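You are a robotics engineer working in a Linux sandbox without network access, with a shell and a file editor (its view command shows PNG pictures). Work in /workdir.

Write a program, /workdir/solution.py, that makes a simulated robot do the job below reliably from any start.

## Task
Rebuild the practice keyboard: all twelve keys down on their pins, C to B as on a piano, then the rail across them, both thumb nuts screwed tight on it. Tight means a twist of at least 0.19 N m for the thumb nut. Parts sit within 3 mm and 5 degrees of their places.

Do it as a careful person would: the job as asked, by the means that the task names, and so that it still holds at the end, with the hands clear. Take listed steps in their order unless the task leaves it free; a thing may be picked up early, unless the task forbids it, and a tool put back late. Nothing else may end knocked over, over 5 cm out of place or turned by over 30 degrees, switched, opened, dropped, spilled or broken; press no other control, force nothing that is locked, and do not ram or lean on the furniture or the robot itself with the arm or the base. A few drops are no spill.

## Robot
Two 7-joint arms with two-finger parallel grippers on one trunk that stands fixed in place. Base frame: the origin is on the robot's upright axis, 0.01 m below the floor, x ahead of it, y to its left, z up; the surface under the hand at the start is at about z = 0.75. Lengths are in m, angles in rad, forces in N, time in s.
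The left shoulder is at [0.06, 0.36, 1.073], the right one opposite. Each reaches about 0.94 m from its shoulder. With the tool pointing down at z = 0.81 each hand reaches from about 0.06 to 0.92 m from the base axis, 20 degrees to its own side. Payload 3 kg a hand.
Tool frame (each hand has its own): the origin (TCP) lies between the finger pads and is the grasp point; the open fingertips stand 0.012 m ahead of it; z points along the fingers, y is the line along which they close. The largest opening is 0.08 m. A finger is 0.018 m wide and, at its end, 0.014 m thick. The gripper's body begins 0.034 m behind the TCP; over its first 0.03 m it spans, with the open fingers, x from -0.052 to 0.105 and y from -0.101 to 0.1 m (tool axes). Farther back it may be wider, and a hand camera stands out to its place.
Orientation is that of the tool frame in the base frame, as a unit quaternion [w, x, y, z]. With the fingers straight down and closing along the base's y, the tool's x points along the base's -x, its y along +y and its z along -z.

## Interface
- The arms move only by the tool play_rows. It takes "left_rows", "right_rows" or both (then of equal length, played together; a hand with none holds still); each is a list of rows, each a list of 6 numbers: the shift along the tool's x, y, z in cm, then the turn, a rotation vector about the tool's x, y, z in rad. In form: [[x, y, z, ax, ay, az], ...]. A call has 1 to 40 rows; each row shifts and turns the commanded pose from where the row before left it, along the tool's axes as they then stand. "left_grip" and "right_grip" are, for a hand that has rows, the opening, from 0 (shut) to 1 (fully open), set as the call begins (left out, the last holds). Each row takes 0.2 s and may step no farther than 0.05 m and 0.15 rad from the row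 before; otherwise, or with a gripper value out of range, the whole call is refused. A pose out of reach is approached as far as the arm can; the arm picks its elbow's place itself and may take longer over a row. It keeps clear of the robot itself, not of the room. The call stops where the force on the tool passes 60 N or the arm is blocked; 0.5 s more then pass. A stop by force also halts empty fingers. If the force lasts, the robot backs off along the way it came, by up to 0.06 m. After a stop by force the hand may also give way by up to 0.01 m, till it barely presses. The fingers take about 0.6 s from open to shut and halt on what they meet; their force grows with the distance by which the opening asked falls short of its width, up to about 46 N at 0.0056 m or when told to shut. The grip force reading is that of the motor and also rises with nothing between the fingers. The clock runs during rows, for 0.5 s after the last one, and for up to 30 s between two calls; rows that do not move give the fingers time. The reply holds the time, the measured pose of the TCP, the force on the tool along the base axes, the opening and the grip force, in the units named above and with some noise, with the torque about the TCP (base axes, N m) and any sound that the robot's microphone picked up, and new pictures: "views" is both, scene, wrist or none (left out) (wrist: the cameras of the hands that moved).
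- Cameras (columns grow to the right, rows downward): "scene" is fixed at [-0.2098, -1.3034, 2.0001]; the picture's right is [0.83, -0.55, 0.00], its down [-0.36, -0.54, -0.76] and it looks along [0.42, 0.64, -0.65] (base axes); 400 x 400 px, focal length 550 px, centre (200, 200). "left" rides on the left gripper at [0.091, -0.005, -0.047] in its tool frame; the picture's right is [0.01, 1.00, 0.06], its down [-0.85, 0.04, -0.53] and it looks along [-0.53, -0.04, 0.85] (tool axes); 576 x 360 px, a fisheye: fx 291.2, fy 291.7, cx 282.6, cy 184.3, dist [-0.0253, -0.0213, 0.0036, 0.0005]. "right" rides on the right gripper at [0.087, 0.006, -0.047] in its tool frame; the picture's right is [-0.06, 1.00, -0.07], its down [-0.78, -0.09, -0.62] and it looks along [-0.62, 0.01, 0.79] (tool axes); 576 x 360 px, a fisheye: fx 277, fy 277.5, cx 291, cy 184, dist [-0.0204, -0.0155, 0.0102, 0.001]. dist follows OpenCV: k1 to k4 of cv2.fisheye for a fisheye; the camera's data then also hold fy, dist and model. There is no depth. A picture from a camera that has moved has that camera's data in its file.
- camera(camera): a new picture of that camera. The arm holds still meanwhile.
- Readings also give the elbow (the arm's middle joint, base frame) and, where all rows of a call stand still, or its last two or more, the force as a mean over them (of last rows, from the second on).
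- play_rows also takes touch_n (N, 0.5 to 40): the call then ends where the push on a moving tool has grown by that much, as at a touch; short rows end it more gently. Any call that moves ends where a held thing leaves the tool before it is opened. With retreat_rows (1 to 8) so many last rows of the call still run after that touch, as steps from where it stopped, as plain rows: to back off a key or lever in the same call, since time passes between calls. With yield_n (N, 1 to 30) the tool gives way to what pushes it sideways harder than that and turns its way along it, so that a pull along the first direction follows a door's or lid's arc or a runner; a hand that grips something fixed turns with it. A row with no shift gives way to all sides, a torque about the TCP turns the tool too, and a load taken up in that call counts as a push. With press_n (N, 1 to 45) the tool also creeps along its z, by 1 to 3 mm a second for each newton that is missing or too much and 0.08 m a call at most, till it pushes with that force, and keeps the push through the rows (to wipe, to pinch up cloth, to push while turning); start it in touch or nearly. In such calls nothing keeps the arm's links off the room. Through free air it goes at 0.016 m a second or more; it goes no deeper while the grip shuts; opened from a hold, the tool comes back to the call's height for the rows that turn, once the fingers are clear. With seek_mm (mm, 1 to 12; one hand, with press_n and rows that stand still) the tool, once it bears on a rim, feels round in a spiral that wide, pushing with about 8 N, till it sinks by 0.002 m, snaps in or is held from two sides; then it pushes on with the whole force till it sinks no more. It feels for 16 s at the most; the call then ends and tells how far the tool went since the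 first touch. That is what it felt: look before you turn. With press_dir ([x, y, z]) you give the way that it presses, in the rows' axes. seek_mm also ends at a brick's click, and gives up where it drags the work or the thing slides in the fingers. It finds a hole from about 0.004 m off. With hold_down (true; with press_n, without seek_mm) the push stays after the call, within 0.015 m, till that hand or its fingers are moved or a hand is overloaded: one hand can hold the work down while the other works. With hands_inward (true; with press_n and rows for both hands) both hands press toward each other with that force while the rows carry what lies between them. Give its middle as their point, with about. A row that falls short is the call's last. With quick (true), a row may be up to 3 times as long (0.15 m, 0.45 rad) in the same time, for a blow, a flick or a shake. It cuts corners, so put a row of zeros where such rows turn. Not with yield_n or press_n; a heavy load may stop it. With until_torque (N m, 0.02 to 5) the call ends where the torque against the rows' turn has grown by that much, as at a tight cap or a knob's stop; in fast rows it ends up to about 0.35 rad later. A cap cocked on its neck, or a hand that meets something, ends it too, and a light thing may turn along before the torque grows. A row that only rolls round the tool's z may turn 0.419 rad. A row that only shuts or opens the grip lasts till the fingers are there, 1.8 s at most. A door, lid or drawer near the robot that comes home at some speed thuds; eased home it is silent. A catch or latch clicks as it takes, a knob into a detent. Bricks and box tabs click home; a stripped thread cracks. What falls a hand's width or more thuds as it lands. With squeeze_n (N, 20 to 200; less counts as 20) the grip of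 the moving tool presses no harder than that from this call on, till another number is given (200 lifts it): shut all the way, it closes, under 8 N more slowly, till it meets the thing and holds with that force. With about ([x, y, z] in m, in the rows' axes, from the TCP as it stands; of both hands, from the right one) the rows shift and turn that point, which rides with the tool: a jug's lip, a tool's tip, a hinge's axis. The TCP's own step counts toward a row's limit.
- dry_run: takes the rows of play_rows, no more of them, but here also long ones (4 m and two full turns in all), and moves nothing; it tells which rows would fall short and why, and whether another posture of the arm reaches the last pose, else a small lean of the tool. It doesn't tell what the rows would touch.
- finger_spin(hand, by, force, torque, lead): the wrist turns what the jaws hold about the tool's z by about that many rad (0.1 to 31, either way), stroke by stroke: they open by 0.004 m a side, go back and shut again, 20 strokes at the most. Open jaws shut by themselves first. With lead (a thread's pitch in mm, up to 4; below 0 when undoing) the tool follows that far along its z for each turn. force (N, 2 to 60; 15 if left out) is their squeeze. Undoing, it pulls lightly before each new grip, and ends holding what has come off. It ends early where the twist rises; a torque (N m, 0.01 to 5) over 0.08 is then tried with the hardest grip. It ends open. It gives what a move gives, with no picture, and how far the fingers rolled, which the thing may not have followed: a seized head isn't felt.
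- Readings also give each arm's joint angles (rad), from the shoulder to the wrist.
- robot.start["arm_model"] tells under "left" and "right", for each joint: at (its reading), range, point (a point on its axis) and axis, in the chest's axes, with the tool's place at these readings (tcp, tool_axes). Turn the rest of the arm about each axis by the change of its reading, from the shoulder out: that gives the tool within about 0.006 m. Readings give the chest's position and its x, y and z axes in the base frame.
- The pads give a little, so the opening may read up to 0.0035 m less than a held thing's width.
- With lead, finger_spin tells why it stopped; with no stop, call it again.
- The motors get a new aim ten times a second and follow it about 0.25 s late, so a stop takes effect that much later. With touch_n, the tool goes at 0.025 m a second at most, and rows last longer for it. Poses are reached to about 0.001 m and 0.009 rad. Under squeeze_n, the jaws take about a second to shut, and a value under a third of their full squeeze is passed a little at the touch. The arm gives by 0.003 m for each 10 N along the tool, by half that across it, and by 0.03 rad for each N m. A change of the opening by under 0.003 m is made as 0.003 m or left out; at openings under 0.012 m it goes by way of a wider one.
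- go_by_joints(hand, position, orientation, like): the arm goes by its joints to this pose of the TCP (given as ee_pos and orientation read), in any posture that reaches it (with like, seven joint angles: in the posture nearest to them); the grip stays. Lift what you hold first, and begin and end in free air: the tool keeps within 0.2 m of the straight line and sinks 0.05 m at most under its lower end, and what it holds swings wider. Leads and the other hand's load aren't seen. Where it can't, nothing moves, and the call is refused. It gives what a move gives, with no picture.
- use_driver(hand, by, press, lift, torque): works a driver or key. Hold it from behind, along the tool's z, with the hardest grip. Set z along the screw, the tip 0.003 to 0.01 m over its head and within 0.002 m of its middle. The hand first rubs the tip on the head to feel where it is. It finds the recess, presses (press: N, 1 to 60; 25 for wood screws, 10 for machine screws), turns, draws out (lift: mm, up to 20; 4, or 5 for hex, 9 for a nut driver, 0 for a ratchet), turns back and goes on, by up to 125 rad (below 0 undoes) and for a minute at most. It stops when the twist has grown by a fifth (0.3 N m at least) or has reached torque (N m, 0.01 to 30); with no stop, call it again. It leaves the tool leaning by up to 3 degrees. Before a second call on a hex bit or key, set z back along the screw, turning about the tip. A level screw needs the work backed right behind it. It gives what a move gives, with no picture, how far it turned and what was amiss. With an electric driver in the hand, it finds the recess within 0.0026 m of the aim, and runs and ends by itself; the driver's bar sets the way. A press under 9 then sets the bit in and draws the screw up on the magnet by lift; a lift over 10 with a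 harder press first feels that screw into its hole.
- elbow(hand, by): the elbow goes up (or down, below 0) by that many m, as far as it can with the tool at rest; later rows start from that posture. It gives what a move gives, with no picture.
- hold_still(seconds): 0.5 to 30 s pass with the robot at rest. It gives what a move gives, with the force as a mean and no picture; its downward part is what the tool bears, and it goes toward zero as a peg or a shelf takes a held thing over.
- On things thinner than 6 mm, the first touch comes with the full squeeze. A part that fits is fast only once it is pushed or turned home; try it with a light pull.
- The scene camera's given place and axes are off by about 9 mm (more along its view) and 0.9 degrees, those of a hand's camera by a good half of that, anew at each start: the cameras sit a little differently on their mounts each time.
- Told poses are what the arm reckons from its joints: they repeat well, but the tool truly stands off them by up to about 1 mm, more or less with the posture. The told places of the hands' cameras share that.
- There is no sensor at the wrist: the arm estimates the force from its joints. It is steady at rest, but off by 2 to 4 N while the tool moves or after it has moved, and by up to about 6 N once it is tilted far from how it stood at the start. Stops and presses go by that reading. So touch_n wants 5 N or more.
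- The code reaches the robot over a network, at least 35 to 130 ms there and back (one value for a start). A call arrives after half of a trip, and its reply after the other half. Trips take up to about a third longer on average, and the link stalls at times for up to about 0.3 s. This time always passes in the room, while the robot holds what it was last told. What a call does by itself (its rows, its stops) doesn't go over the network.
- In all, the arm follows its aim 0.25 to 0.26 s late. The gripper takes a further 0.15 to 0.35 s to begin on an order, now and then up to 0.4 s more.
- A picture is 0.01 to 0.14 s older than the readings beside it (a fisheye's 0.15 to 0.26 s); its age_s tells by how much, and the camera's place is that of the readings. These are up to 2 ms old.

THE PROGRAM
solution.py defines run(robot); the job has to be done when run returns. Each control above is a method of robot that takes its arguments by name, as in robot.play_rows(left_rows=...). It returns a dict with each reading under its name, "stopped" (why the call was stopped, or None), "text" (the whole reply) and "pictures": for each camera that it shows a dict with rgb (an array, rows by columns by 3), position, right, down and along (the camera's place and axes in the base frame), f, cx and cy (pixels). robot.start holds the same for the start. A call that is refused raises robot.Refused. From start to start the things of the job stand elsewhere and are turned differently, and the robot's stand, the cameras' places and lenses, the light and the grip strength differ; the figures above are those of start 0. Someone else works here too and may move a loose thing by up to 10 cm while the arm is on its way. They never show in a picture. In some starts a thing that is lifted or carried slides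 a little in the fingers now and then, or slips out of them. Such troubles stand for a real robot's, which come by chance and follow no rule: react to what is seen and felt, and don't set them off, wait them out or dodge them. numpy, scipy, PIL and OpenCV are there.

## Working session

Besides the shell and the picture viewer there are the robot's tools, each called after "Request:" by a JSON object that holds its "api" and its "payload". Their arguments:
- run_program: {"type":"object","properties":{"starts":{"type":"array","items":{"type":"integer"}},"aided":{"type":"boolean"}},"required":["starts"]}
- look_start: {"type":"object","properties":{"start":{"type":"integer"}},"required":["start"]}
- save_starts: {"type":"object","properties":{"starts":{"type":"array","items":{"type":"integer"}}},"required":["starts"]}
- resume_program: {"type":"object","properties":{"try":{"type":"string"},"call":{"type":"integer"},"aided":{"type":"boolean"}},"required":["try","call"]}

Start 0 reads:
clock: 0.0
left_ee_pos: [0.6546, 0.1047, 1.067]
left_orientation: [0.0, 0.0, 1.0, 0.0]
left_wrist_force: [0.0, 0.0, 0.0]
left_wrist_torque: [0.0, 0.0, 0.0]
left_opening: 0.0801
left_gripper_force: 0.2
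left_joint angles: [0.34, 0.307, 0.075, 1.67, -0.024, 1.166, 0.422]
left_elbow: [0.2222, 0.296, 1.3489]
right_ee_pos: [0.5557, -0.3635, 1.061]
right_orientation: [-0.001, 0.0, 1.0, 0.0]
right_wrist_force: [0.0, 0.0, 0.0]
right_wrist_torque: [0.0, 0.0, 0.0]
right_opening: 0.0801
right_gripper_force: 0.1
right_joint angles: [-0.017, -0.141, 0.01, 2.258, 0.002, 1.026, -0.009]
right_elbow: [0.097, -0.3601, 1.397]
chest position: [0.0001, 0.0, 1.073]
chest axes: [[1.0, 0.0, 0.0], [0.0, 1.0, 0.0], [0.0, 0.0, 1.0]]
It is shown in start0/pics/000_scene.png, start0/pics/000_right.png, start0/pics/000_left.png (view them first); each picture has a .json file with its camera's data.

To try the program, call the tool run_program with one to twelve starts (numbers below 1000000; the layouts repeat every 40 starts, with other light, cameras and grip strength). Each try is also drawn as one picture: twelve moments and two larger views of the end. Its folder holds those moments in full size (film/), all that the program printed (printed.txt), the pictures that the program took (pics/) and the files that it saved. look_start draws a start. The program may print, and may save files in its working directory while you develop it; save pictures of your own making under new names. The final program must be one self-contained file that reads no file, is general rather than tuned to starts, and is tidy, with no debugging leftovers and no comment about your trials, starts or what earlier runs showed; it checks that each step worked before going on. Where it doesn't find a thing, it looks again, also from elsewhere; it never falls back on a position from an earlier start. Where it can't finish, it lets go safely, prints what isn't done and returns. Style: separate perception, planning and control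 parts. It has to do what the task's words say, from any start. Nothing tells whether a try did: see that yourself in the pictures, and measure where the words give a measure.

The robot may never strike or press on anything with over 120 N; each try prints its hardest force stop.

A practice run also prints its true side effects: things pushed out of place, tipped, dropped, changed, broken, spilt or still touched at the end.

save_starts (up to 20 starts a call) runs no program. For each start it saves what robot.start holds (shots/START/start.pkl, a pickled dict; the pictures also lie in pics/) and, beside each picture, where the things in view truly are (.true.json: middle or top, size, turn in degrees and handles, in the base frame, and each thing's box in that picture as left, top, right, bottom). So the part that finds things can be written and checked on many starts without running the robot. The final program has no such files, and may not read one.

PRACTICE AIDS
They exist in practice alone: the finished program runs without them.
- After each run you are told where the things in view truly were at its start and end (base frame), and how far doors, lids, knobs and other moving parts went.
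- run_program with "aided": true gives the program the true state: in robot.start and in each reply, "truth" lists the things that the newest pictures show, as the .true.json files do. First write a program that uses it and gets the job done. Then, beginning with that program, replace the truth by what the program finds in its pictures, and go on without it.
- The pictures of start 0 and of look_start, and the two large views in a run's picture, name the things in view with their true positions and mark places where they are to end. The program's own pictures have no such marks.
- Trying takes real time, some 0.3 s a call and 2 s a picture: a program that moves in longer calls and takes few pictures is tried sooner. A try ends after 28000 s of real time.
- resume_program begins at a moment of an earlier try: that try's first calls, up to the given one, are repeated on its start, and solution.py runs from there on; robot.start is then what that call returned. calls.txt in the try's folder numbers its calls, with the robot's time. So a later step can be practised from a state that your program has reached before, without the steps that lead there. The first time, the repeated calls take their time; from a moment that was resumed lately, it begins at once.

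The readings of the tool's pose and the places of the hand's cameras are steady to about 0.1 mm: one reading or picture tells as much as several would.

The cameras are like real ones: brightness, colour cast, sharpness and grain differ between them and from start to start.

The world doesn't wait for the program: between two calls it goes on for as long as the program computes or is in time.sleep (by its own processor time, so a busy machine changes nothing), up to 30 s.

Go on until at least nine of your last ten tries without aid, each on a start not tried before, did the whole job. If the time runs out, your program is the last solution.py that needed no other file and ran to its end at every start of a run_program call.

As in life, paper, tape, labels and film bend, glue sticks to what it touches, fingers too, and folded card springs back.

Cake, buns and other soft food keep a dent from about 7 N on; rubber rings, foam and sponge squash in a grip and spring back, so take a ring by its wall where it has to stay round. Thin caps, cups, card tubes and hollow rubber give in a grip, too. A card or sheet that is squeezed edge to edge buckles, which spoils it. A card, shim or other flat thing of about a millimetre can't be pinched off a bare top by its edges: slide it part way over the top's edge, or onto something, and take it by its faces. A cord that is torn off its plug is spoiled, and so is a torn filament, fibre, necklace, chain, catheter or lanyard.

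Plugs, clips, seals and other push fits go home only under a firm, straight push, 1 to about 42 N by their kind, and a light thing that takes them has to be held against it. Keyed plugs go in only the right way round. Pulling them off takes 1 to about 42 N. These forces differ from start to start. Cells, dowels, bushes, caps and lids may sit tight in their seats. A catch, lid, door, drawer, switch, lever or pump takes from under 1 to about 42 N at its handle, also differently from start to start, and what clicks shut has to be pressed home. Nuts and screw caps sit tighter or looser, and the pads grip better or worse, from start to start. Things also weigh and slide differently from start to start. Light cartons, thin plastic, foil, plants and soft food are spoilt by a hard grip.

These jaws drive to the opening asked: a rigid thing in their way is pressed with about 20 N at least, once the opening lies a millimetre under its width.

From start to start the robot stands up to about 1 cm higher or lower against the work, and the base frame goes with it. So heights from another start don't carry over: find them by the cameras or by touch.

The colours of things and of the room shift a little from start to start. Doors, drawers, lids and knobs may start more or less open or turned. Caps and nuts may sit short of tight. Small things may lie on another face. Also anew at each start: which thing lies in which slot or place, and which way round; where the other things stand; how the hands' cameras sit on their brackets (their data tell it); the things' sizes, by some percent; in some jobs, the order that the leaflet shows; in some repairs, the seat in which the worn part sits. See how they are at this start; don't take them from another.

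```bash
cd /workdir; ls -laR . | head -50; for f in start0/pics/*.json; do echo $f; cat $f; echo; done; nproc; free -g; python -V
```

```text
.:
total 16
drwxr-xr-x  4 agent agent 4096 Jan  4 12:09 .
drwxr-xr-x 22 root  root  4096 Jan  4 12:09 ..
drwxr-xr-x  2 agent agent 4096 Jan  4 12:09 pics
drwxr-xr-x  3 agent agent 4096 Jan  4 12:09 start0

./pics:
total 8
drwxr-xr-x 2 agent agent 4096 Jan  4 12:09 .
drwxr-xr-x 4 agent agent 4096 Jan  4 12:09 ..

./start0:
total 12
drwxr-xr-x 3 agent agent 4096 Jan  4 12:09 .
drwxr-xr-x 4 agent agent 4096 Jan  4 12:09 ..
drwxr-xr-x 2 agent agent 4096 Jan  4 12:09 pics

./start0/pics:
total 964
drwxr-xr-x 2 agent agent   4096 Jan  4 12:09 .
drwxr-xr-x 3 agent agent   4096 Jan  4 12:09 ..
-rw-r--r-- 1 agent agent    275 Jan  1  1970 000_left.json
-rw-r--r-- 1 agent agent 352801 Jan  1  1970 000_left.png
-rw-r--r-- 1 agent agent    274 Jan  1  1970 000_right.json
-rw-r--r-- 1 agent agent 323175 Jan  1  1970 000_right.png
-rw-r--r-- 1 agent agent    199 Jan  1  1970 000_scene.json
-rw-r--r-- 1 agent agent 286696 Jan  1  1970 000_scene.png
start0/pics/000_left.json
{"position": [0.564, 0.0997, 1.1146], "right": [-0.0139, 0.9983, -0.0578], "down": [0.8469, 0.0424, 0.5302], "along": [0.5316, -0.0416, -0.846], "f": 291.2, "cx": 282.6, "cy": 184.3, "fy": 291.7, "dist": [-0.0253, -0.0213, 0.0036, 0.0005], "model": "fisheye", "age_s": 0.171}
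start0/pics/000_right.json
{"position": [0.4684, -0.3583, 1.1072], "right": [0.0583, 0.9963, 0.0646], "down": [0.7846, -0.0857, 0.614], "along": [0.6172, 0.0149, -0.7867], "f": 277.0, "cx": 291.0, "cy": 184.0, "fy": 277.5, "dist": [-0.0204, -0.0155, 0.0102, 0.001], "model": "fisheye", "age_s": 0.174}
start0/pics/000_scene.json
{"position": [-0.2098, -1.3034, 2.0001], "right": [0.8347, -0.5506, 0.0], "down": [-0.3558, -0.5394, -0.7631], "along": [0.4202, 0.637, -0.6462], "f": 549.5, "cx": 200.0, "cy": 200.0, "age_s": 0.133}
2
               total        used        free      shared  buff/cache   available
Mem:               3           0           3           0           0           3
Swap:              0           0           0
Python 3.13.15
```

View /workdir/start0/pics/000_scene.png

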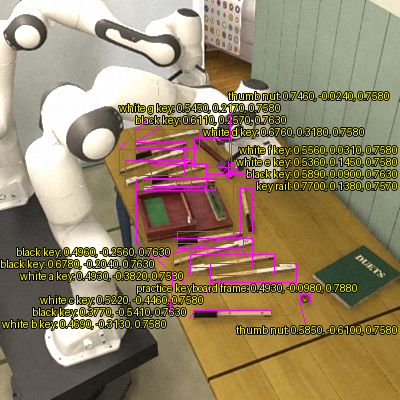

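View /workdir/start0/pics/000_right.png

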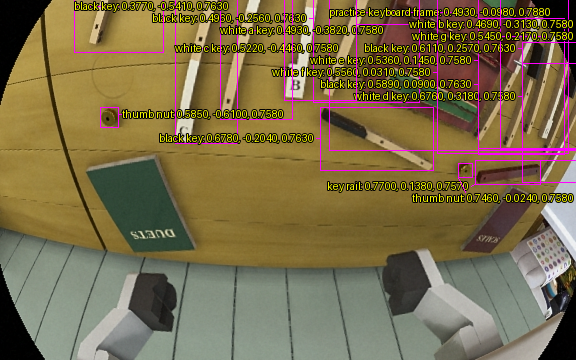

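View /workdir/start0/pics/000_left.png

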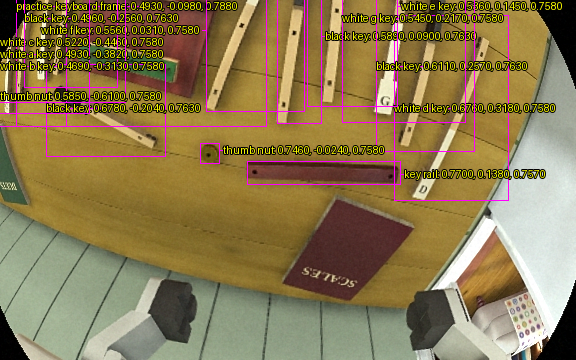

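Request:
{"api": "save_starts", "payload": {"starts": [0,1,2,3,4,5,6,7,8,9,10,11,12,13,14,15,16,17,18,19]}}

```text
shots/0: start.pkl, pics/000_scene.true.json, pics/000_right.true.json, pics/000_left.true.json
shots/1: start.pkl, pics/000_scene.true.json, pics/000_right.true.json, pics/000_left.true.json
shots/2: start.pkl, pics/000_scene.true.json, pics/000_right.true.json, pics/000_left.true.json
shots/3: start.pkl, pics/000_scene.true.json, pics/000_right.true.json, pics/000_left.true.json
shots/4: start.pkl, pics/000_scene.true.json, pics/000_right.true.json, pics/000_left.true.json
shots/5: start.pkl, pics/000_scene.true.json, pics/000_right.true.json, pics/000_left.true.json
shots/6: start.pkl, pics/000_scene.true.json, pics/000_right.true.json, pics/000_left.true.json
shots/7: start.pkl, pics/000_scene.true.json, pics/000_right.true.json, pics/000_left.true.json
shots/8: start.pkl, pics/000_scene.true.json, pics/000_right.true.json, pics/000_left.true.json
shots/9: start.pkl, pics/000_scene.true.json, pics/000_right.true.json, pics/000_left.true.json
shots/10: start.pkl, pics/000_scene.true.json, pics/000_right.true.json, pics/000_left.true.json
shots/11: start.pkl, pics/000_scene.true.json, pics/000_right.true.json, pics/000_left.true.json
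shots/12: start.pkl, pics/000_scene.true.json, pics/000_right.true.json, pics/000_left.true.json
shots/13: start.pkl, pics/000_scene.true.json, pics/000_right.true.json, pics/000_left.true.json
shots/14: start.pkl, pics/000_scene.true.json, pics/000_right.true.json, pics/000_left.true.json
shots/15: start.pkl, pics/000_scene.true.json, pics/000_right.true.json, pics/000_left.true.json
shots/16: start.pkl, pics/000_scene.true.json, pics/000_right.true.json, pics/000_left.true.json
shots/17: start.pkl, pics/000_scene.true.json, pics/000_right.true.json, pics/000_left.true.json
shots/18: start.pkl, pics/000_scene.true.json, pics/000_right.true.json, pics/000_left.true.json
shots/19: start.pkl, pics/000_scene.true.json, pics/000_right.true.json, pics/000_left.true.json
```

Request:
{"api": "look_start", "payload": {"start": 1}}

```text
clock: 0.0
left_ee_pos: [0.5617, 0.1229, 1.0742]
left_orientation: [0.0, 0.0, 1.0, 0.0]
left_wrist_force: [0.0, 0.0, 0.0]
left_wrist_torque: [0.0, 0.0, 0.0]
left_opening: 0.08
left_gripper_force: 0.1
left_joint angles: [0.367, 0.019, 0.075, 2.037, -0.002, 1.086, 0.443]
left_elbow: [0.1399, 0.3232, 1.387]
right_ee_pos: [0.5151, -0.241, 1.0107]
right_orientation: [-0.001, 0.0, 1.0, 0.0]
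right_wrist_force: [0.0, 0.0, 0.0]
right_wrist_torque: [0.0, 0.0, 0.0]
right_opening: 0.08
right_gripper_force: 0.1
right_joint angles: [0.166, -0.154, 0.089, 2.41, 0.017, 0.885, 0.243]
right_elbow: [0.091, -0.3469, 1.398]
chest position: [0.0, -0.0001, 1.073]
chest axes: [[1.0, 0.0, 0.0], [0.0, 1.0, 0.0], [0.0, 0.0, 1.0]]
pictures: runs/002_start1/pics/000_scene.png, runs/002_start1/pics/000_right.png, runs/002_start1/pics/000_left.png
```

```bash
cd /workdir; ls -R shots/0; cat shots/0/pics/000_scene.true.json; echo; python -c "
import pickle
s=pickle.load(open('shots/0/start.pkl','rb'))
for k,v in s.items():
    if k=='pictures':
        for c,p in v.items(): print(c,{a:(b if a!='rgb' else b.shape) for a,b in p.items()})
    else: print(k,v)
"; pip list 2>/dev/null; which gcc g++ cc clang
```

```text
shots/0:
pics
start.pkl

shots/0/pics:
000_left.json
000_left.png
000_left.true.json
000_right.json
000_right.png
000_right.true.json
000_scene.json
000_scene.png
000_scene.true.json
{"time_s": 0.0, "things": [{"name": "practice keyboard frame", "centre": [0.493, -0.098, 0.788], "size": [0.218, 0.289, 0.077], "yaw": -109.0, "tilt": 0, "foot_top_z": [0.75, 0.826], "box": [136, 179, 233, 243]}, {"name": "white c key", "centre": [0.522, -0.446, 0.758], "size": [0.022, 0.262, 0.016], "yaw": 66.0, "tilt": 0, "foot_top_z": [0.75, 0.766], "box": [210, 263, 296, 282]}, {"name": "black key", "centre": [0.496, -0.256, 0.763], "size": [0.012, 0.216, 0.027], "yaw": -110.0, "tilt": 0, "foot_top_z": [0.75, 0.777], "box": [177, 231, 243, 248]}, {"name": "white d key", "centre": [0.676, 0.318, 0.758], "size": [0.022, 0.262, 0.016], "yaw": 77.0, "tilt": 0, "foot_top_z": [0.75, 0.766], "box": [135, 129, 199, 148]}, {"name": "black key", "centre": [0.589, 0.09, 0.763], "size": [0.012, 0.216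, 0.027], "yaw": -97.0, "tilt": 0, "foot_top_z": [0.75, 0.777], "box": [151, 164, 206, 186]}, {"name": "white e key", "centre": [0.536, 0.145, 0.758], "size": [0.022, 0.262, 0.016], "yaw": -93.0, "tilt": 0, "foot_top_z": [0.75, 0.766], "box": [125, 160, 191, 187]}, {"name": "white f key", "centre": [0.556, 0.031, 0.758], "size": [0.022, 0.262, 0.016], "yaw": -113.0, "tilt": 0, "foot_top_z": [0.75, 0.766], "box": [143, 178, 215, 190]}, {"name": "black key", "centre": [0.611, 0.257, 0.763], "size": [0.012, 0.216, 0.027], "yaw": -96.0, "tilt": 0, "foot_top_z": [0.75, 0.777], "box": [135, 142, 187, 161]}, {"name": "white g key", "centre": [0.545, 0.217, 0.758], "size": [0.022, 0.262, 0.016], "yaw": 85.0, "tilt": 0, "foot_top_z": [0.75, 0.766], "box": [119, 149, 184, 175]}, {"name": "black key", "centre": [0.678, -0.204, 0.763], "size": [0.012, 0.216, 0.027], "yaw": -29.0, "tilt": 0, "foot_top_z": [0.75, 0.777], "box": [240, 188, 252, 233]}, {"name": "white a key", "centre": [0.493, -0.382, 0.758], "size": [0.022, 0.262, 0.016], "yaw": -111.0, "tilt": 0, "foot_top_z": [0.75, 0.766], "box": [190, 254, 274, 275]}, {"name": "black key", "centre": [0.377, -0.541, 0.763], "size": [0.012, 0.216, 0.027], "yaw": -123.0, "tilt": 0, "foot_top_z": [0.75, 0.777], "box": [193, 310, 271, 319]}, {"name": "white b key", "centre": [0.469, -0.313, 0.758], "size": [0.022, 0.262, 0.016], "yaw": 79.0, "tilt": 0, "foot_top_z": [0.75, 0.766], "box": [173, 238, 252, 267]}, {"name": "key rail", "centre": [0.77, 0.138, 0.757], "size": [0.217, 0.022, 0.014], "yaw": -89.0, "tilt": 0, "foot_top_z": [0.75, 0.764], "box": [194, 138, 231, 167]}, {"name": "thumb nut", "centre": [0.746, -0.024, 0.758], "size": [0.026, 0.026, 0.016], "yaw": 19.0, "tilt": 0, "foot_top_z": [0.75, 0.766], "box": [228, 172, 235, 179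]}, {"name": "thumb nut", "centre": [0.585, -0.61, 0.758], "size": [0.026, 0.026, 0.016], "yaw": -136.0, "tilt": 0, "foot_top_z": [0.75, 0.766], "box": [300, 294, 310, 303]}]}
stopped None
text clock: 0.0
left_ee_pos: [0.6546, 0.1047, 1.067]
left_orientation: [0.0, 0.0, 1.0, 0.0]
left_wrist_force: [0.0, 0.0, 0.0]
left_wrist_torque: [0.0, 0.0, 0.0]
left_opening: 0.0801
left_gripper_force: 0.2
left_joint angles: [0.34, 0.307, 0.075, 1.67, -0.024, 1.166, 0.422]
left_elbow: [0.2222, 0.296, 1.3489]
right_ee_pos: [0.5557, -0.3635, 1.061]
right_orientation: [-0.001, 0.0, 1.0, 0.0]
right_wrist_force: [0.0, 0.0, 0.0]
right_wrist_torque: [0.0, 0.0, 0.0]
right_opening: 0.0801
right_gripper_force: 0.1
right_joint angles: [-0.017, -0.141, 0.01, 2.258, 0.002, 1.026, -0.009]
right_elbow: [0.097, -0.3601, 1.397]
chest position: [0.0001, 0.0, 1.073]
chest axes: [[1.0, 0.0, 0.0], [0.0, 1.0, 0.0], [0.0, 0.0, 1.0]]
clock 0.0
left_ee_pos [0.6546, 0.1047, 1.067]
left_orientation [0.0, 0.0, 1.0, 0.0]
left_wrist_force [0.0, 0.0, 0.0]
left_wrist_torque [0.0, 0.0, 0.0]
left_opening 0.0801
left_gripper_force 0.2
left_joint angles [0.34, 0.307, 0.075, 1.67, -0.024, 1.166, 0.422]
left_elbow [0.2222, 0.296, 1.3489]
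right_ee_pos [0.5557, -0.3635, 1.061]
right_orientation [-0.001, 0.0, 1.0, 0.0]
right_wrist_force [0.0, 0.0, 0.0]
right_wrist_torque [0.0, 0.0, 0.0]
right_opening 0.0801
right_gripper_force 0.1
right_joint angles [-0.017, -0.141, 0.01, 2.258, 0.002, 1.026, -0.009]
right_elbow [0.097, -0.3601, 1.397]
chest position [0.0001, 0.0, 1.073]
chest axes [[1.0, 0.0, 0.0], [0.0, 1.0, 0.0], [0.0, 0.0, 1.0]]
scene {'position': array([-0.2098, -1.3034,  2.0001]), 'right': array([ 0.8347, -0.5506,  0.    ]), 'down': array([-0.3558, -0.5394, -0.7631]), 'along': array([ 0.4202,  0.637 , -0.6462]), 'f': 549.5, 'cx': 200.0, 'cy': 200.0, 'age_s': 0.133, 'rgb': (400, 400, 3)}
right {'position': array([ 0.4684, -0.3583,  1.1072]), 'right': array([0.0583, 0.9963, 0.0646]), 'down': array([ 0.7846, -0.0857,  0.614 ]), 'along': array([ 0.6172,  0.0149, -0.7867]), 'f': 277.0, 'cx': 291.0, 'cy': 184.0, 'fy': 277.5, 'dist': array([-0.0204, -0.0155,  0.0102,  0.001 ]), 'model': 'fisheye', 'age_s': 0.174, 'rgb': (360, 576, 3)}
left {'position': array([0.564 , 0.0997, 1.1146]), 'right': array([-0.0139,  0.9983, -0.0578]), 'down': array([0.8469, 0.0424, 0.5302]), 'along': array([ 0.5316, -0.0416, -0.846 ]), 'f': 291.2, 'cx': 282.6, 'cy': 184.3, 'fy': 291.7, 'dist': array([-0.0253, -0.0213,  0.0036,  0.0005]), 'model': 'fisheye', 'age_s': 0.171, 'rgb': (360, 576, 3)}
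arm_model {'left': {'at': [0.34016, 0.30683, 0.0747, 1.66976, -0.02461, 1.1664, 0.4215], 'range': [[-2.86234, 2.86234], [-1.72788, 1.72788], [-2.86234, 2.86234], [0.10472, 3.03687], [-2.86234, 2.86234], [-0.57596, 3.12414], [-3.64774, 2.07694]], 'point': [[0.06, 0.36, 0.0], [0.06, 0.36, 0.0], [0.15, 0.3282, 0.3012], [0.2219, 0.2962, 0.2764], [0.5745, 0.1405, 0.201], [0.5745, 0.1405, 0.201], [0.6547, 0.1045, 0.0939]], 'axis': [[0.0, 0.0, -1.0], [0.3336, 0.9427, 0.0], [-0.2847, 0.1008, -0.9533], [0.3998, 0.9163, -0.0226], [-0.8389, 0.3757, 0.3938], [0.4088, 0.9126, 0.0001], [0.0003, -0.0002, 1.0]], 'slides': [False, False, False, False, False, False, False], 'tcp': [0.6547, 0.1045, -0.0061], 'tool_axes': [[-1.0, -0.0004, 0.0003], [-0.0004, 1.0, 0.0002], [-0.0003, 0.0002, -1.0]]}, 'right': {'at': [-0.0171, -0.14102, 0.00977, 2.25863, 0.00157, 1.02608, -0.0082], 'range': [[-2.86234, 2.86234], [-1.72788, 1.72788], [-2.86234, 2.86234], [0.10472, 3.03687], [-2.86234, 2.86234], [-0.57596, 3.12414], [-3.64774, 2.07694]], 'point': [[0.06, -0.36, 0.0], [0.06, -0.36, 0.0], [0.0156, -0.3592, 0.3129], [0.0973, -0.3598, 0.3245], [0.4682, -0.3627, 0.1952], [0.4682, -0.3627, 0.1952], [0.5559, -0.3635, 0.088]], 'axis': [[0.0, 0.0, 1.0], [0.0171, 0.9999, 0.0], [-0.1405, 0.0024, 0.9901], [0.0074, 1.0, -0.0014], [0.8541, -0.007, -0.52], [0.0081, 1.0, -0.0001], [-0.0022, -0.0001, -1.0]], 'slides': [False, False, False, False, False, False, False], 'tcp': [0.5557, -0.3635, -0.012], 'tool_axes': [[-1.0, -0.0001, 0.0022], [-0.0001, 1.0, -0.0001], [-0.0022, -0.0001, -1.0]]}}which: no gcc in (/usr/local/sbin:/usr/local/bin:/usr/sbin:/usr/bin:/sbin:/bin)
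which: no g++ in (/usr/local/sbin:/usr/local/bin:/usr/sbin:/usr/bin:/sbin:/bin)
which: no cc in (/usr/local/sbin:/usr/local/bin:/usr/sbin:/usr/bin:/sbin:/bin)
which: no clang in (/usr/local/sbin:/usr/local/bin:/usr/sbin:/usr/bin:/sbin:/bin)
```

Request:
{"api": "save_starts", "payload": {"starts": [20,21,22,23,24,25,26,27,28,29,30,31,32,33,34,35,36,37,38,39]}}

```text
shots/20: start.pkl, pics/000_scene.true.json, pics/000_right.true.json, pics/000_left.true.json
shots/21: start.pkl, pics/000_scene.true.json, pics/000_right.true.json, pics/000_left.true.json
shots/22: start.pkl, pics/000_scene.true.json, pics/000_right.true.json, pics/000_left.true.json
shots/23: start.pkl, pics/000_scene.true.json, pics/000_right.true.json, pics/000_left.true.json
shots/24: start.pkl, pics/000_scene.true.json, pics/000_right.true.json, pics/000_left.true.json
shots/25: start.pkl, pics/000_scene.true.json, pics/000_right.true.json, pics/000_left.true.json
shots/26: start.pkl, pics/000_scene.true.json, pics/000_right.true.json, pics/000_left.true.json
shots/27: start.pkl, pics/000_scene.true.json, pics/000_right.true.json, pics/000_left.true.json
shots/28: start.pkl, pics/000_scene.true.json, pics/000_right.true.json, pics/000_left.true.json
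shots/29: start.pkl, pics/000_scene.true.json, pics/000_right.true.json, pics/000_left.true.json
shots/30: start.pkl, pics/000_scene.true.json, pics/000_right.true.json, pics/000_left.true.json
shots/31: start.pkl, pics/000_scene.true.json, pics/000_right.true.json, pics/000_left.true.json
shots/32: start.pkl, pics/000_scene.true.json, pics/000_right.true.json, pics/000_left.true.json
shots/33: start.pkl, pics/000_scene.true.json, pics/000_right.true.json, pics/000_left.true.json
shots/34: start.pkl, pics/000_scene.true.json, pics/000_right.true.json, pics/000_left.true.json
shots/35: start.pkl, pics/000_scene.true.json, pics/000_right.true.json, pics/000_left.true.json
shots/36: start.pkl, pics/000_scene.true.json, pics/000_right.true.json, pics/000_left.true.json
shots/37: start.pkl, pics/000_scene.true.json, pics/000_right.true.json, pics/000_left.true.json
shots/38: start.pkl, pics/000_scene.true.json, pics/000_right.true.json, pics/000_left.true.json
shots/39: start.pkl, pics/000_scene.true.json, pics/000_right.true.json, pics/000_left.true.json
```

```bash
cd /workdir; python -c "
import numpy, scipy, cv2, PIL; print(numpy.__version__, scipy.__version__, cv2.__version__, PIL.__version__)
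import pkgutil; print([m.name for m in pkgutil.iter_modules() if 'site-packages' in str(m.module_finder)])
"
python - <<'E'
import json,numpy as np
for s in range(40):
    th={}
    T=json.load(open(f'shots/{s}/pics/000_scene.true.json'))['things']
    f=T[0]
    c=np.array([t['centre'] for t in T[1:]])
    wk=[t for t in T if 'white' in t['name']][0]; bk=[t for t in T if 'black' in t['name']][0]; r=[t for t in T if 'rail' in t['name']]; n=[t for t in T if 'nut' in t['name']]
    print(s,len(T),f['centre'],f['size'],f['yaw'],f['foot_top_z'],wk['size'],bk['size'],r and r[0]['size'],n and n[0]['size'],c.min(0)[:2],c.max(0)[:2],set(t['tilt'] for t in T))
E
```

```text
2.3.5 1.16.1 4.12.0 12.3.0
['OpenGL', 'PIL', 'absl', 'etils', 'fsspec', 'glfw', 'importlib_resources', 'mujoco', 'numpy', 'scipy', 'typing_extensions', 'zipp']
0 16 [0.493, -0.098, 0.788] [0.218, 0.289, 0.077] -109.0 [0.75, 0.826] [0.022, 0.262, 0.016] [0.012, 0.216, 0.027] [0.217, 0.022, 0.014] [0.026, 0.026, 0.016] [ 0.377 -0.61 ] [0.77  0.318] {0}
1 16 [0.597, 0.022, 0.774] [0.216, 0.286, 0.076] -73.0 [0.736, 0.812] [0.022, 0.26, 0.016] [0.012, 0.214, 0.027] [0.215, 0.022, 0.014] [0.026, 0.026, 0.016] [ 0.406 -0.42 ] [0.801 0.526] {0}
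2 16 [0.579, 0.008, 0.782] [0.22, 0.292, 0.078] -89.0 [0.743, 0.821] [0.023, 0.265, 0.016] [0.012, 0.218, 0.028] [0.219, 0.022, 0.014] [0.027, 0.027, 0.016] [ 0.46  -0.527] [0.84  0.497] {0}
3 16 [0.599, -0.005, 0.774] [0.214, 0.283, 0.075] -107.0 [0.736, 0.811] [0.022, 0.257, 0.016] [0.012, 0.212, 0.027] [0.213, 0.022, 0.014] [0.026, 0.026, 0.016] [ 0.509 -0.487] [0.855 0.471] {0}
4 16 [0.668, 0.037, 0.784] [0.225, 0.298, 0.079] -83.0 [0.744, 0.824] [0.023, 0.271, 0.017] [0.013, 0.223, 0.028] [0.224, 0.023, 0.015] [0.027, 0.027, 0.017] [ 0.571 -0.427] [0.889 0.5  ] {0}
5 16 [0.681, 0.054, 0.777] [0.227, 0.301, 0.08] -74.0 [0.737, 0.817] [0.023, 0.274, 0.017] [0.013, 0.225, 0.028] [0.226, 0.023, 0.015] [0.027, 0.027, 0.017] [ 0.426 -0.496] [0.721 0.51 ] {0}
6 16 [0.565, -0.05, 0.776] [0.208, 0.275, 0.073] -86.0 [0.739, 0.812] [0.021, 0.25, 0.015] [0.012, 0.206, 0.026] [0.207, 0.021, 0.013] [0.025, 0.025, 0.015] [ 0.46  -0.557] [0.79  0.456] {0}
7 16 [0.552, -0.146, 0.777] [0.207, 0.274, 0.073] -93.0 [0.74, 0.813] [0.021, 0.249, 0.015] [0.012, 0.205, 0.026] [0.206, 0.021, 0.013] [0.025, 0.025, 0.015] [ 0.403 -0.658] [0.738 0.234] {0}
8 16 [0.608, -0.092, 0.778] [0.209, 0.276, 0.073] -109.0 [0.741, 0.815] [0.021, 0.251, 0.015] [0.012, 0.207, 0.026] [0.208, 0.021, 0.014] [0.025, 0.025, 0.015] [ 0.521 -0.541] [0.816 0.39 ] {0}
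9 16 [0.633, 0.092, 0.778] [0.209, 0.277, 0.074] -81.0 [0.741, 0.815] [0.021, 0.252, 0.015] [0.012, 0.207, 0.026] [0.208, 0.021, 0.014] [0.025, 0.025, 0.015] [ 0.484 -0.364] [0.871 0.581] {0}
10 16 [0.528, 0.104, 0.788] [0.223, 0.295, 0.079] -88.0 [0.748, 0.827] [0.023, 0.269, 0.017] [0.012, 0.221, 0.028] [0.222, 0.023, 0.014] [0.027, 0.027, 0.017] [ 0.469 -0.417] [0.758 0.551] {0}
11 16 [0.587, -0.199, 0.783] [0.227, 0.301, 0.08] -114.0 [0.742, 0.823] [0.023, 0.274, 0.017] [0.013, 0.225, 0.028] [0.226, 0.023, 0.015] [0.027, 0.027, 0.017] [ 0.424 -0.712] [0.873 0.22 ] {0}
12 16 [0.496, -0.021, 0.782] [0.205, 0.272, 0.072] -87.0 [0.746, 0.818] [0.021, 0.247, 0.015] [0.011, 0.203, 0.026] [0.204, 0.021, 0.013] [0.025, 0.025, 0.015] [ 0.459 -0.485] [0.864 0.422] {0}
13 16 [0.62, 0.089, 0.773] [0.212, 0.28, 0.075] -90.0 [0.736, 0.81] [0.022, 0.255, 0.016] [0.012, 0.21, 0.026] [0.211, 0.022, 0.014] [0.025, 0.025, 0.016] [ 0.531 -0.378] [0.857 0.582] {0}
14 16 [0.586, -0.134, 0.79] [0.23, 0.304, 0.081] -100.0 [0.75, 0.831] [0.024, 0.276, 0.017] [0.013, 0.228, 0.029] [0.229, 0.023, 0.015] [0.028, 0.028, 0.017] [ 0.36  -0.624] [0.862 0.313] {0}
15 16 [0.504, -0.115, 0.783] [0.2, 0.265, 0.07] -106.0 [0.747, 0.818] [0.021, 0.241, 0.015] [0.011, 0.198, 0.025] [0.199, 0.02, 0.013] [0.024, 0.024, 0.015] [ 0.448 -0.637] [0.775 0.298] {0}
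16 16 [0.544, 0.098, 0.783] [0.221, 0.292, 0.078] -91.0 [0.744, 0.821] [0.023, 0.266, 0.016] [0.012, 0.219, 0.028] [0.22, 0.022, 0.014] [0.027, 0.027, 0.016] [ 0.45  -0.372] [0.744 0.568] {0}
17 16 [0.564, -0.077, 0.773] [0.206, 0.272, 0.072] -103.0 [0.736, 0.809] [0.021, 0.248, 0.015] [0.012, 0.204, 0.026] [0.205, 0.021, 0.013] [0.025, 0.025, 0.015] [ 0.395 -0.555] [0.774 0.333] {0}
18 16 [0.569, 0.113, 0.772] [0.201, 0.266, 0.071] -82.0 [0.736, 0.807] [0.021, 0.242, 0.015] [0.011, 0.199, 0.025] [0.2, 0.02, 0.013] [0.024, 0.024, 0.015] [ 0.483 -0.372] [0.849 0.577] {0}
19 16 [0.559, 0.088, 0.782] [0.214, 0.283, 0.075] -94.0 [0.744, 0.819] [0.022, 0.257, 0.016] [0.012, 0.212, 0.027] [0.213, 0.022, 0.014] [0.026, 0.026, 0.016] [ 0.515 -0.425] [0.845 0.531] {0}
20 16 [0.588, 0.024, 0.786] [0.227, 0.3, 0.08] -89.0 [0.746, 0.825] [0.023, 0.273, 0.017] [0.013, 0.225, 0.028] [0.226, 0.023, 0.015] [0.027, 0.027, 0.017] [ 0.474 -0.463] [0.832 0.534] {0}
21 16 [0.514, 0.061, 0.767] [0.211, 0.28, 0.074] -101.0 [0.73, 0.804] [0.022, 0.254, 0.016] [0.012, 0.209, 0.026] [0.21, 0.022, 0.014] [0.025, 0.025, 0.016] [ 0.442 -0.417] [0.797 0.489] {0}
22 16 [0.549, -0.156, 0.782] [0.222, 0.294, 0.078] -107.0 [0.743, 0.821] [0.023, 0.267, 0.016] [0.012, 0.22, 0.028] [0.221, 0.023, 0.014] [0.027, 0.027, 0.016] [ 0.371 -0.636] [0.794 0.325] {0}
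23 16 [0.595, -0.038, 0.77] [0.211, 0.28, 0.074] -80.0 [0.733, 0.807] [0.022, 0.254, 0.016] [0.012, 0.209, 0.026] [0.21, 0.022, 0.014] [0.025, 0.025, 0.016] [ 0.521 -0.529] [0.813 0.419] {0}
24 16 [0.53, 0.137, 0.783] [0.226, 0.299, 0.079] -76.0 [0.743, 0.823] [0.023, 0.272, 0.017] [0.013, 0.224, 0.028] [0.225, 0.023, 0.015] [0.027, 0.027, 0.017] [ 0.418 -0.32 ] [0.781 0.644] {0}
25 16 [0.498, -0.076, 0.779] [0.223, 0.295, 0.078] -94.0 [0.74, 0.818] [0.023, 0.268, 0.016] [0.012, 0.221, 0.028] [0.222, 0.023, 0.014] [0.027, 0.027, 0.016] [ 0.492 -0.549] [0.837 0.416] {0}
26 16 [0.642, -0.053, 0.784] [0.218, 0.288, 0.077] -94.0 [0.746, 0.822] [0.022, 0.262, 0.016] [0.012, 0.216, 0.027] [0.217, 0.022, 0.014] [0.026, 0.026, 0.016] [ 0.51  -0.549] [0.808 0.42 ] {0}
27 16 [0.598, -0.063, 0.767] [0.208, 0.275, 0.073] -99.0 [0.73, 0.803] [0.021, 0.25, 0.015] [0.012, 0.206, 0.026] [0.207, 0.021, 0.013] [0.025, 0.025, 0.015] [ 0.46  -0.519] [0.807 0.426] {0}
28 16 [0.54, 0.045, 0.785] [0.223, 0.296, 0.079] -71.0 [0.746, 0.825] [0.023, 0.269, 0.017] [0.013, 0.221, 0.028] [0.222, 0.023, 0.014] [0.027, 0.027, 0.017] [ 0.459 -0.382] [0.78  0.551] {0}
29 16 [0.572, 0.033, 0.78] [0.209, 0.277, 0.074] -78.0 [0.743, 0.817] [0.022, 0.252, 0.015] [0.012, 0.207, 0.026] [0.208, 0.021, 0.014] [0.025, 0.025, 0.015] [ 0.473 -0.451] [0.822 0.563] {0}
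30 16 [0.513, 0.023, 0.786] [0.227, 0.301, 0.08] -94.0 [0.746, 0.826] [0.023, 0.274, 0.017] [0.013, 0.225, 0.028] [0.226, 0.023, 0.015] [0.027, 0.027, 0.017] [ 0.453 -0.495] [0.787 0.484] {0}
31 16 [0.556, -0.057, 0.781] [0.223, 0.296, 0.079] -90.0 [0.741, 0.82] [0.023, 0.269, 0.017] [0.013, 0.221, 0.028] [0.222, 0.023, 0.014] [0.027, 0.027, 0.017] [ 0.52  -0.598] [0.809 0.431] {0}
32 16 [0.563, -0.079, 0.778] [0.212, 0.281, 0.075] -84.0 [0.74, 0.815] [0.022, 0.255, 0.016] [0.012, 0.21, 0.026] [0.211, 0.022, 0.014] [0.026, 0.026, 0.016] [ 0.452 -0.558] [0.876 0.403] {0}
33 16 [0.67, -0.169, 0.781] [0.201, 0.266, 0.071] -100.0 [0.746, 0.816] [0.021, 0.241, 0.015] [0.011, 0.199, 0.025] [0.2, 0.02, 0.013] [0.024, 0.024, 0.015] [ 0.516 -0.648] [0.881 0.267] {0}
34 16 [0.502, -0.021, 0.784] [0.213, 0.282, 0.075] -89.0 [0.747, 0.822] [0.022, 0.256, 0.016] [0.012, 0.211, 0.027] [0.212, 0.022, 0.014] [0.026, 0.026, 0.016] [ 0.383 -0.459] [0.759 0.392] {0}
35 16 [0.566, -0.052, 0.787] [0.231, 0.305, 0.081] -102.0 [0.747, 0.828] [0.024, 0.278, 0.017] [0.013, 0.229, 0.029] [0.23, 0.023, 0.015] [0.028, 0.028, 0.017] [ 0.482 -0.519] [0.734 0.469] {0}
36 16 [0.547, -0.059, 0.786] [0.219, 0.291, 0.077] -82.0 [0.747, 0.825] [0.023, 0.264, 0.016] [0.012, 0.217, 0.027] [0.218, 0.022, 0.014] [0.026, 0.026, 0.016] [ 0.51  -0.525] [0.881 0.401] {0}
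37 16 [0.573, -0.012, 0.779] [0.23, 0.305, 0.081] 90.0 [0.739, 0.82] [0.024, 0.277, 0.017] [0.013, 0.228, 0.029] [0.229, 0.023, 0.015] [0.028, 0.028, 0.017] [ 0.522 -0.515] [0.819 0.424] {0}
38 16 [0.427, -0.049, 0.774] [0.233, 0.309, 0.082] -88.0 [0.733, 0.815] [0.024, 0.281, 0.017] [0.013, 0.231, 0.029] [0.232, 0.024, 0.015] [0.028, 0.028, 0.017] [ 0.392 -0.532] [0.737 0.445] {0}
39 16 [0.571, -0.135, 0.779] [0.222, 0.294, 0.078] -96.0 [0.74, 0.818] [0.023, 0.267, 0.016] [0.012, 0.22, 0.028] [0.221, 0.023, 0.014] [0.027, 0.027, 0.016] [ 0.463 -0.566] [0.794 0.336] {0}
```

```bash
cd /workdir; mkdir -p v; python - <<'E'
from PIL import Image
import pickle
im=Image.new('RGB',(1600,1200))
for s in range(12):
    d=pickle.load(open(f'shots/{s}/start.pkl','rb'))
    im.paste(Image.fromarray(d['pictures']['scene']['rgb']),((s%4)*400,(s//4)*400))
im.save('v/scenes.png')
E
```

```text
(no output)
```

View /workdir/v/scenes.png

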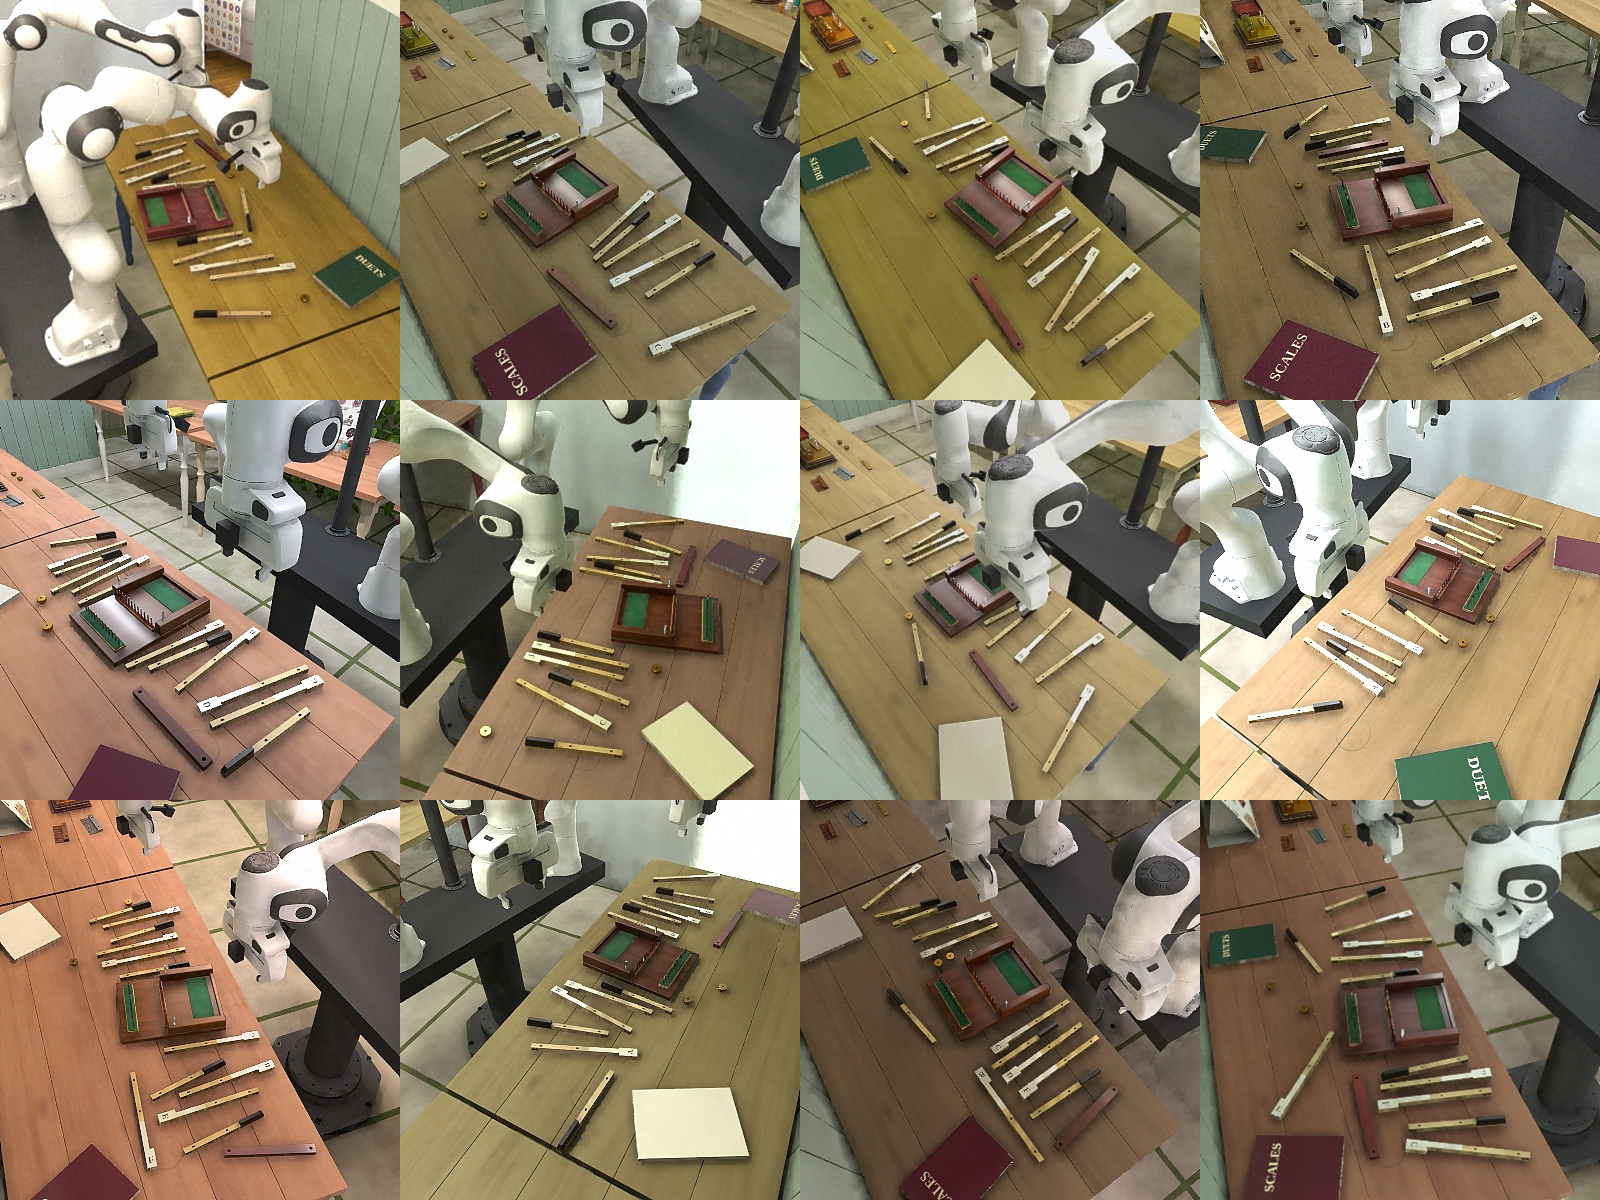

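```bash
cd /workdir; mkdir -p dev; cat > dev/base.py <<'E'
import pickle
import numpy as np
from scipy.spatial.transform import Rotation as Rot

def qR(q): return Rot.from_quat([q[1],q[2],q[3],q[0]]).as_matrix()
def Rq(R):
    q=Rot.from_matrix(R).as_quat(); return [float(q[3]),float(q[0]),float(q[1]),float(q[2])]
def Rz(a): return Rot.from_rotvec([0,0,a]).as_matrix()
def Ry(a): return Rot.from_rotvec([0,a,0]).as_matrix()
def Rx(a): return Rot.from_rotvec([a,0,0]).as_matrix()
DOWN=np.diag([-1.,1,-1])
def down(yaw,pitch=0.): return Rz(yaw)@Ry(pitch)@DOWN
class Bot:
    def __init__(s,robot):
        s.r=robot; s.last=robot.start; s.pics=[]
    def pose(s,h): return np.array(s.last[h+'_ee_pos']),qR(s.last[h+'_orientation'])
    def rows(s,h,p,R,step=0.04,turn=0.14):
        p0,R0=s.pose(h)
        rv=Rot.from_matrix(R0.T@R).as_rotvec()
        n=int(max(1,np.ceil(np.linalg.norm(p-p0)/step),np.ceil(np.linalg.norm(rv)/turn)))
        out=[];Rc=R0
        for i in range(n):
            out.append([float(x) for x in np.r_[Rc.T@(p-p0)/n*100,rv/n]])
            Rc=Rc@Rot.from_rotvec(rv/n).as_matrix()
        return out
    def play(s,h,rows,grip=None,**k):
        k[h+'_rows']=rows
        if grip is not None:k[h+'_grip']=grip
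        s.last=s.r.play_rows(**k)
        return s.last
    def go(s,h,p,R,grip=None,step=0.04,**k):
        p=np.array(p,float)
        r=s.play(h,s.rows(h,p,R,step),grip,**k)
        p1,R1=s.pose(h)
        print('go',h,p.round(4),'err mm',((p1-p)*1000).round(1),'rot',Rot.from_matrix(R1@R.T).as_rotvec().round(4),r['stopped'],'t',r['clock'],'F',r[h+'_wrist_force'],'q',r[h+'_joint angles'])
        return r
    def pic(s,h,tag=''):
        r=s.r.camera(camera=h)
        P=dict(r['pictures'][h]); P['tag']=tag;P['cam']=h
        if h!='scene': P['tcp'],P['R']=s.pose(h)
        P['truth']=r.get('truth')
        s.pics.append(P)
        return r
    def save(s):
        pickle.dump(s.pics,open('pics.pkl','wb'))
E
cat dev/base.py > solution.py; cat >> solution.py <<'E'
def run(robot):
    b=Bot(robot)
    T=robot.start['truth']
    print(T)
    T=T['things'] if isinstance(T,dict) and 'things' in T else T
    c=np.array([0.493,-0.098,0.75]); yaw=np.radians(-109+90)
    F=Rz(yaw)
    b.go('left',[0.5,0.35,1.05],down(0,0.55))
    print(b.pic('left','survey')['text'])
    b.go('right',[0.45,-0.36,1.05],down(0,0.6)); b.pic('right','survey')
    for x,y,z,ya,pi in [(0,0,.25,0,.6),(-.03,0,.16,0,.6),(0.05,0,.12,0,.6),(.12,0,.10,0,.6),(-0.08,0,.10,0,0),(0.0,0,.10,0,0),(0.1,0,.1,0,0),(0,0,.11,1.57,0),(0.0,-0.1,.1,1.57,-.3),(0.1,-0.09,.07,1.57,-.3)]:
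        r=b.go('right',c+F@[x,y,z],down(yaw+ya,pi)); b.pic('right','frame')
    print(r['text']); print(r.keys())
    b.go('right',[0.5,-0.3,0.95],down(0,0))
    for p,pi in [((0.5,-0.3,0.85),.6),((0.55,-0.42,0.85),.6),((0.5,-0.32,0.80),0),((0.585,-0.61,0.80),0),((0.585,-0.61,0.80),0.6),((0.555,-0.61,0.79),-0.4)]:
        b.go('right',p,down(0,pi)); b.pic('right','keys')
    for p,ya,pi in [((0.57,0.17,0.87),0,.55),((0.77,0.138,0.82),0,.55),((0.77,0.138,0.80),0,0),((0.72,0.138,0.79),0,-0.4),((0.65,0.35,0.85),-1.57,0),((0.676,0.35,0.79),-1.8,-.4)]:
        b.go('left',p,down(ya,pi)); b.pic('left','keys')
    b.save()
E
```

```text
(no output)
```

Request:
{"api": "run_program", "payload": {"starts": [0], "aided": true}}

```text
start 0: the program ran to its end; ended at 55 s after 49 calls; force stops 1, the hardest at 151 N; side effects: none; picture: runs/004_start0/film.png
truly, at the start (base frame, m): practice keyboard frame middle [0.493, -0.098, 0.788], turned -109.0 degrees; white c key middle [0.522, -0.446, 0.758], turned 66.0 degrees; black key middle [0.496, -0.256, 0.763], turned -110.0 degrees; white d key middle [0.676, 0.318, 0.758], turned 77.0 degrees; black key middle [0.589, 0.09, 0.763], turned -97.0 degrees; white e key middle [0.536, 0.145, 0.758], turned -93.0 degrees; white f key middle [0.556, 0.031, 0.758], turned -113.0 degrees; black key middle [0.611, 0.257, 0.763], turned -96.0 degrees; white g key middle [0.545, 0.217, 0.758], turned 85.0 degrees; black key middle [0.678, -0.204, 0.763], turned -29.0 degrees; white a key middle [0.493, -0.382, 0.758], turned -111.0 degrees; black key middle [0.377, -0.541, 0.763], turned -123.0 degrees; white b key middle [0.469, -0.313, 0.758], turned 79.0 degrees; key rail middle [0.77, 0.138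, 0.757], turned -89.0 degrees; thumb nut middle [0.746, -0.024, 0.758], turned 19.0 degrees; thumb nut middle [0.585, -0.61, 0.758], turned -136.0 degrees
truly, at the end (base frame, m): practice keyboard frame middle [0.493, -0.098, 0.788], turned -109.0 degrees; white c key middle [0.522, -0.446, 0.758], turned 66.0 degrees; black key middle [0.496, -0.256, 0.763], turned -110.0 degrees; white d key middle [0.676, 0.318, 0.758], turned 77.0 degrees; black key middle [0.589, 0.09, 0.763], turned -97.0 degrees; white e key middle [0.536, 0.145, 0.758], turned -93.0 degrees; white f key middle [0.556, 0.031, 0.758], turned -113.0 degrees; black key middle [0.611, 0.257, 0.763], turned -96.0 degrees; white g key middle [0.545, 0.217, 0.758], turned 85.0 degrees; black key middle [0.678, -0.204, 0.763], turned -29.0 degrees; white a key middle [0.493, -0.382, 0.758], turned -111.0 degrees; black key middle [0.377, -0.541, 0.763], turned -123.0 degrees; white b key middle [0.469, -0.313, 0.758], turned 79.0 degrees; key rail middle [0.77, 0.138, 0.757], turned -89.0 degrees; thumb nut middle [0.746, -0.024, 0.758], turned 19.0 degrees; thumb nut middle [0.585, -0.61, 0.758], turned -136.0 degrees
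', 'left_joint angles', 'left_elbow', 'right_ee_pos', 'right_orientation', 'right_wrist_force', 'right_wrist_torque', 'right_opening', 'right_gripper_force', 'right_joint angles', 'right_elbow', "right joints allow a turn about the tool's z of", 'chest position', 'chest axes', 'stops so far', 'stopped in row 3 (right hand)', 'truth', 'pictures'])
go right [ 0.5  -0.3   0.95] err mm [-0.3 -0.2  0.3] rot [-0.004 -0.002 -0.01 ] None t 26.3 F [-0.7, 0.8, 0.4] q [-0.264, -0.131, 0.405, 2.559, 0.073, 0.703, 0.091]
go right [ 0.5  -0.3   0.85] err mm [0.2 0.1 0.2] rot [-0.002   0.003   0.0069] None t 28.1 F [-0.3, 1.9, -0.1] q [-0.241, 0.417, 0.361, 2.126, -0.075, 1.225, 0.178]
go right [ 0.55 -0.42  0.85] err mm [0.3 0.1 0.3] rot [ 0.0012 -0.0052  0.0038] None t 29.7 F [-0.8, 1.7, 1.2] q [-0.33, 0.518, 0.246, 1.93, -0.171, 1.309, 0.016]
go right [ 0.5  -0.32  0.8 ] err mm [ 0.7  0.  -1.1] rot [ 0.     0.004 -0.006] None t 32.2 F [-0.7, 0.2, 0.8] q [-0.215, 0.304, 0.255, 2.564, -0.262, 0.297, 0.286]
go right [ 0.585 -0.61   0.8  ] err mm [0.9 1.1 1.8] rot [ 0.    -0.002  0.   ] None t 35.3 F [-0.4, 0.4, 0.7] q [-0.654, 0.548, 0.202, 2.086, -0.211, 0.524, -0.298]
go right [ 0.585 -0.61   0.8  ] err mm [-0.8 -1.5 -0.5] rot [ 0.0037 -0.0014  0.0051] None t 37.9 F [-0.2, 1.7, 0.4] q [-0.466, 0.808, 0.106, 1.552, -0.29, 1.365, -0.232]
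go right [ 0.555 -0.61   0.79 ] err mm [ 0.7  1.2 -0.2] rot [0.     0.0013 0.    ] None t 41.0 F [-0.6, -0.1, 0.0] q [-0.965, 0.578, 0.412, 2.374, -0.173, -0.094, -0.475]
go left [0.57 0.17 0.87] err mm [0.6 0.6 0.8] rot [ 0.0019 -0.0014 -0.0005] None t 43.9 F [-1.1, 0.8, 0.7] q [0.251, 0.555, 0.058, 1.782, 0.131, 1.333, 0.244]
go left [0.77  0.138 0.82 ] err mm [-52.3   8.   12.6] rot [-0.0044 -0.0014 -0.0008] None t 46.6 F [0.9, 1.1, 0.7] q [0.251, 1.333, 0.058, 0.487, 0.096, 1.852, 0.279]
go left [0.77  0.138 0.8  ] err mm [ 0.3  0.4 -0.6] rot [0.002 0.006 0.004] None t 48.3 F [0.5, 1.9, 0.3] q [0.318, 0.967, -0.021, 1.285, 0.023, 0.895, 0.295]
go left [0.72  0.138 0.79 ] err mm [ 0.1 -0.3  0.7] rot [-0.0012 -0.0046 -0.0043] None t 49.8 F [0.5, 1.4, -0.1] q [0.515, 0.775, -0.197, 1.866, -0.094, 0.133, 0.487]
go left [0.65 0.35 0.85] err mm [-0.2 -0.2  0.1] rot [ 0.0014  0.0014 -0.0036] None t 53.0 F [0.1, 0.5, -0.2] q [-0.438, 0.503, 0.459, 2.059, -0.356, 0.658, -1.316]
go left [0.676 0.35  0.79 ] err mm [-0.1  0.2 -0.6] rot [-0.0003 -0.0039  0.0029] None t 54.7 F [-0.1, 1.1, -2.2] q [-0.679, 0.838, 0.66, 1.848, -0.154, 0.74, -1.838]
```

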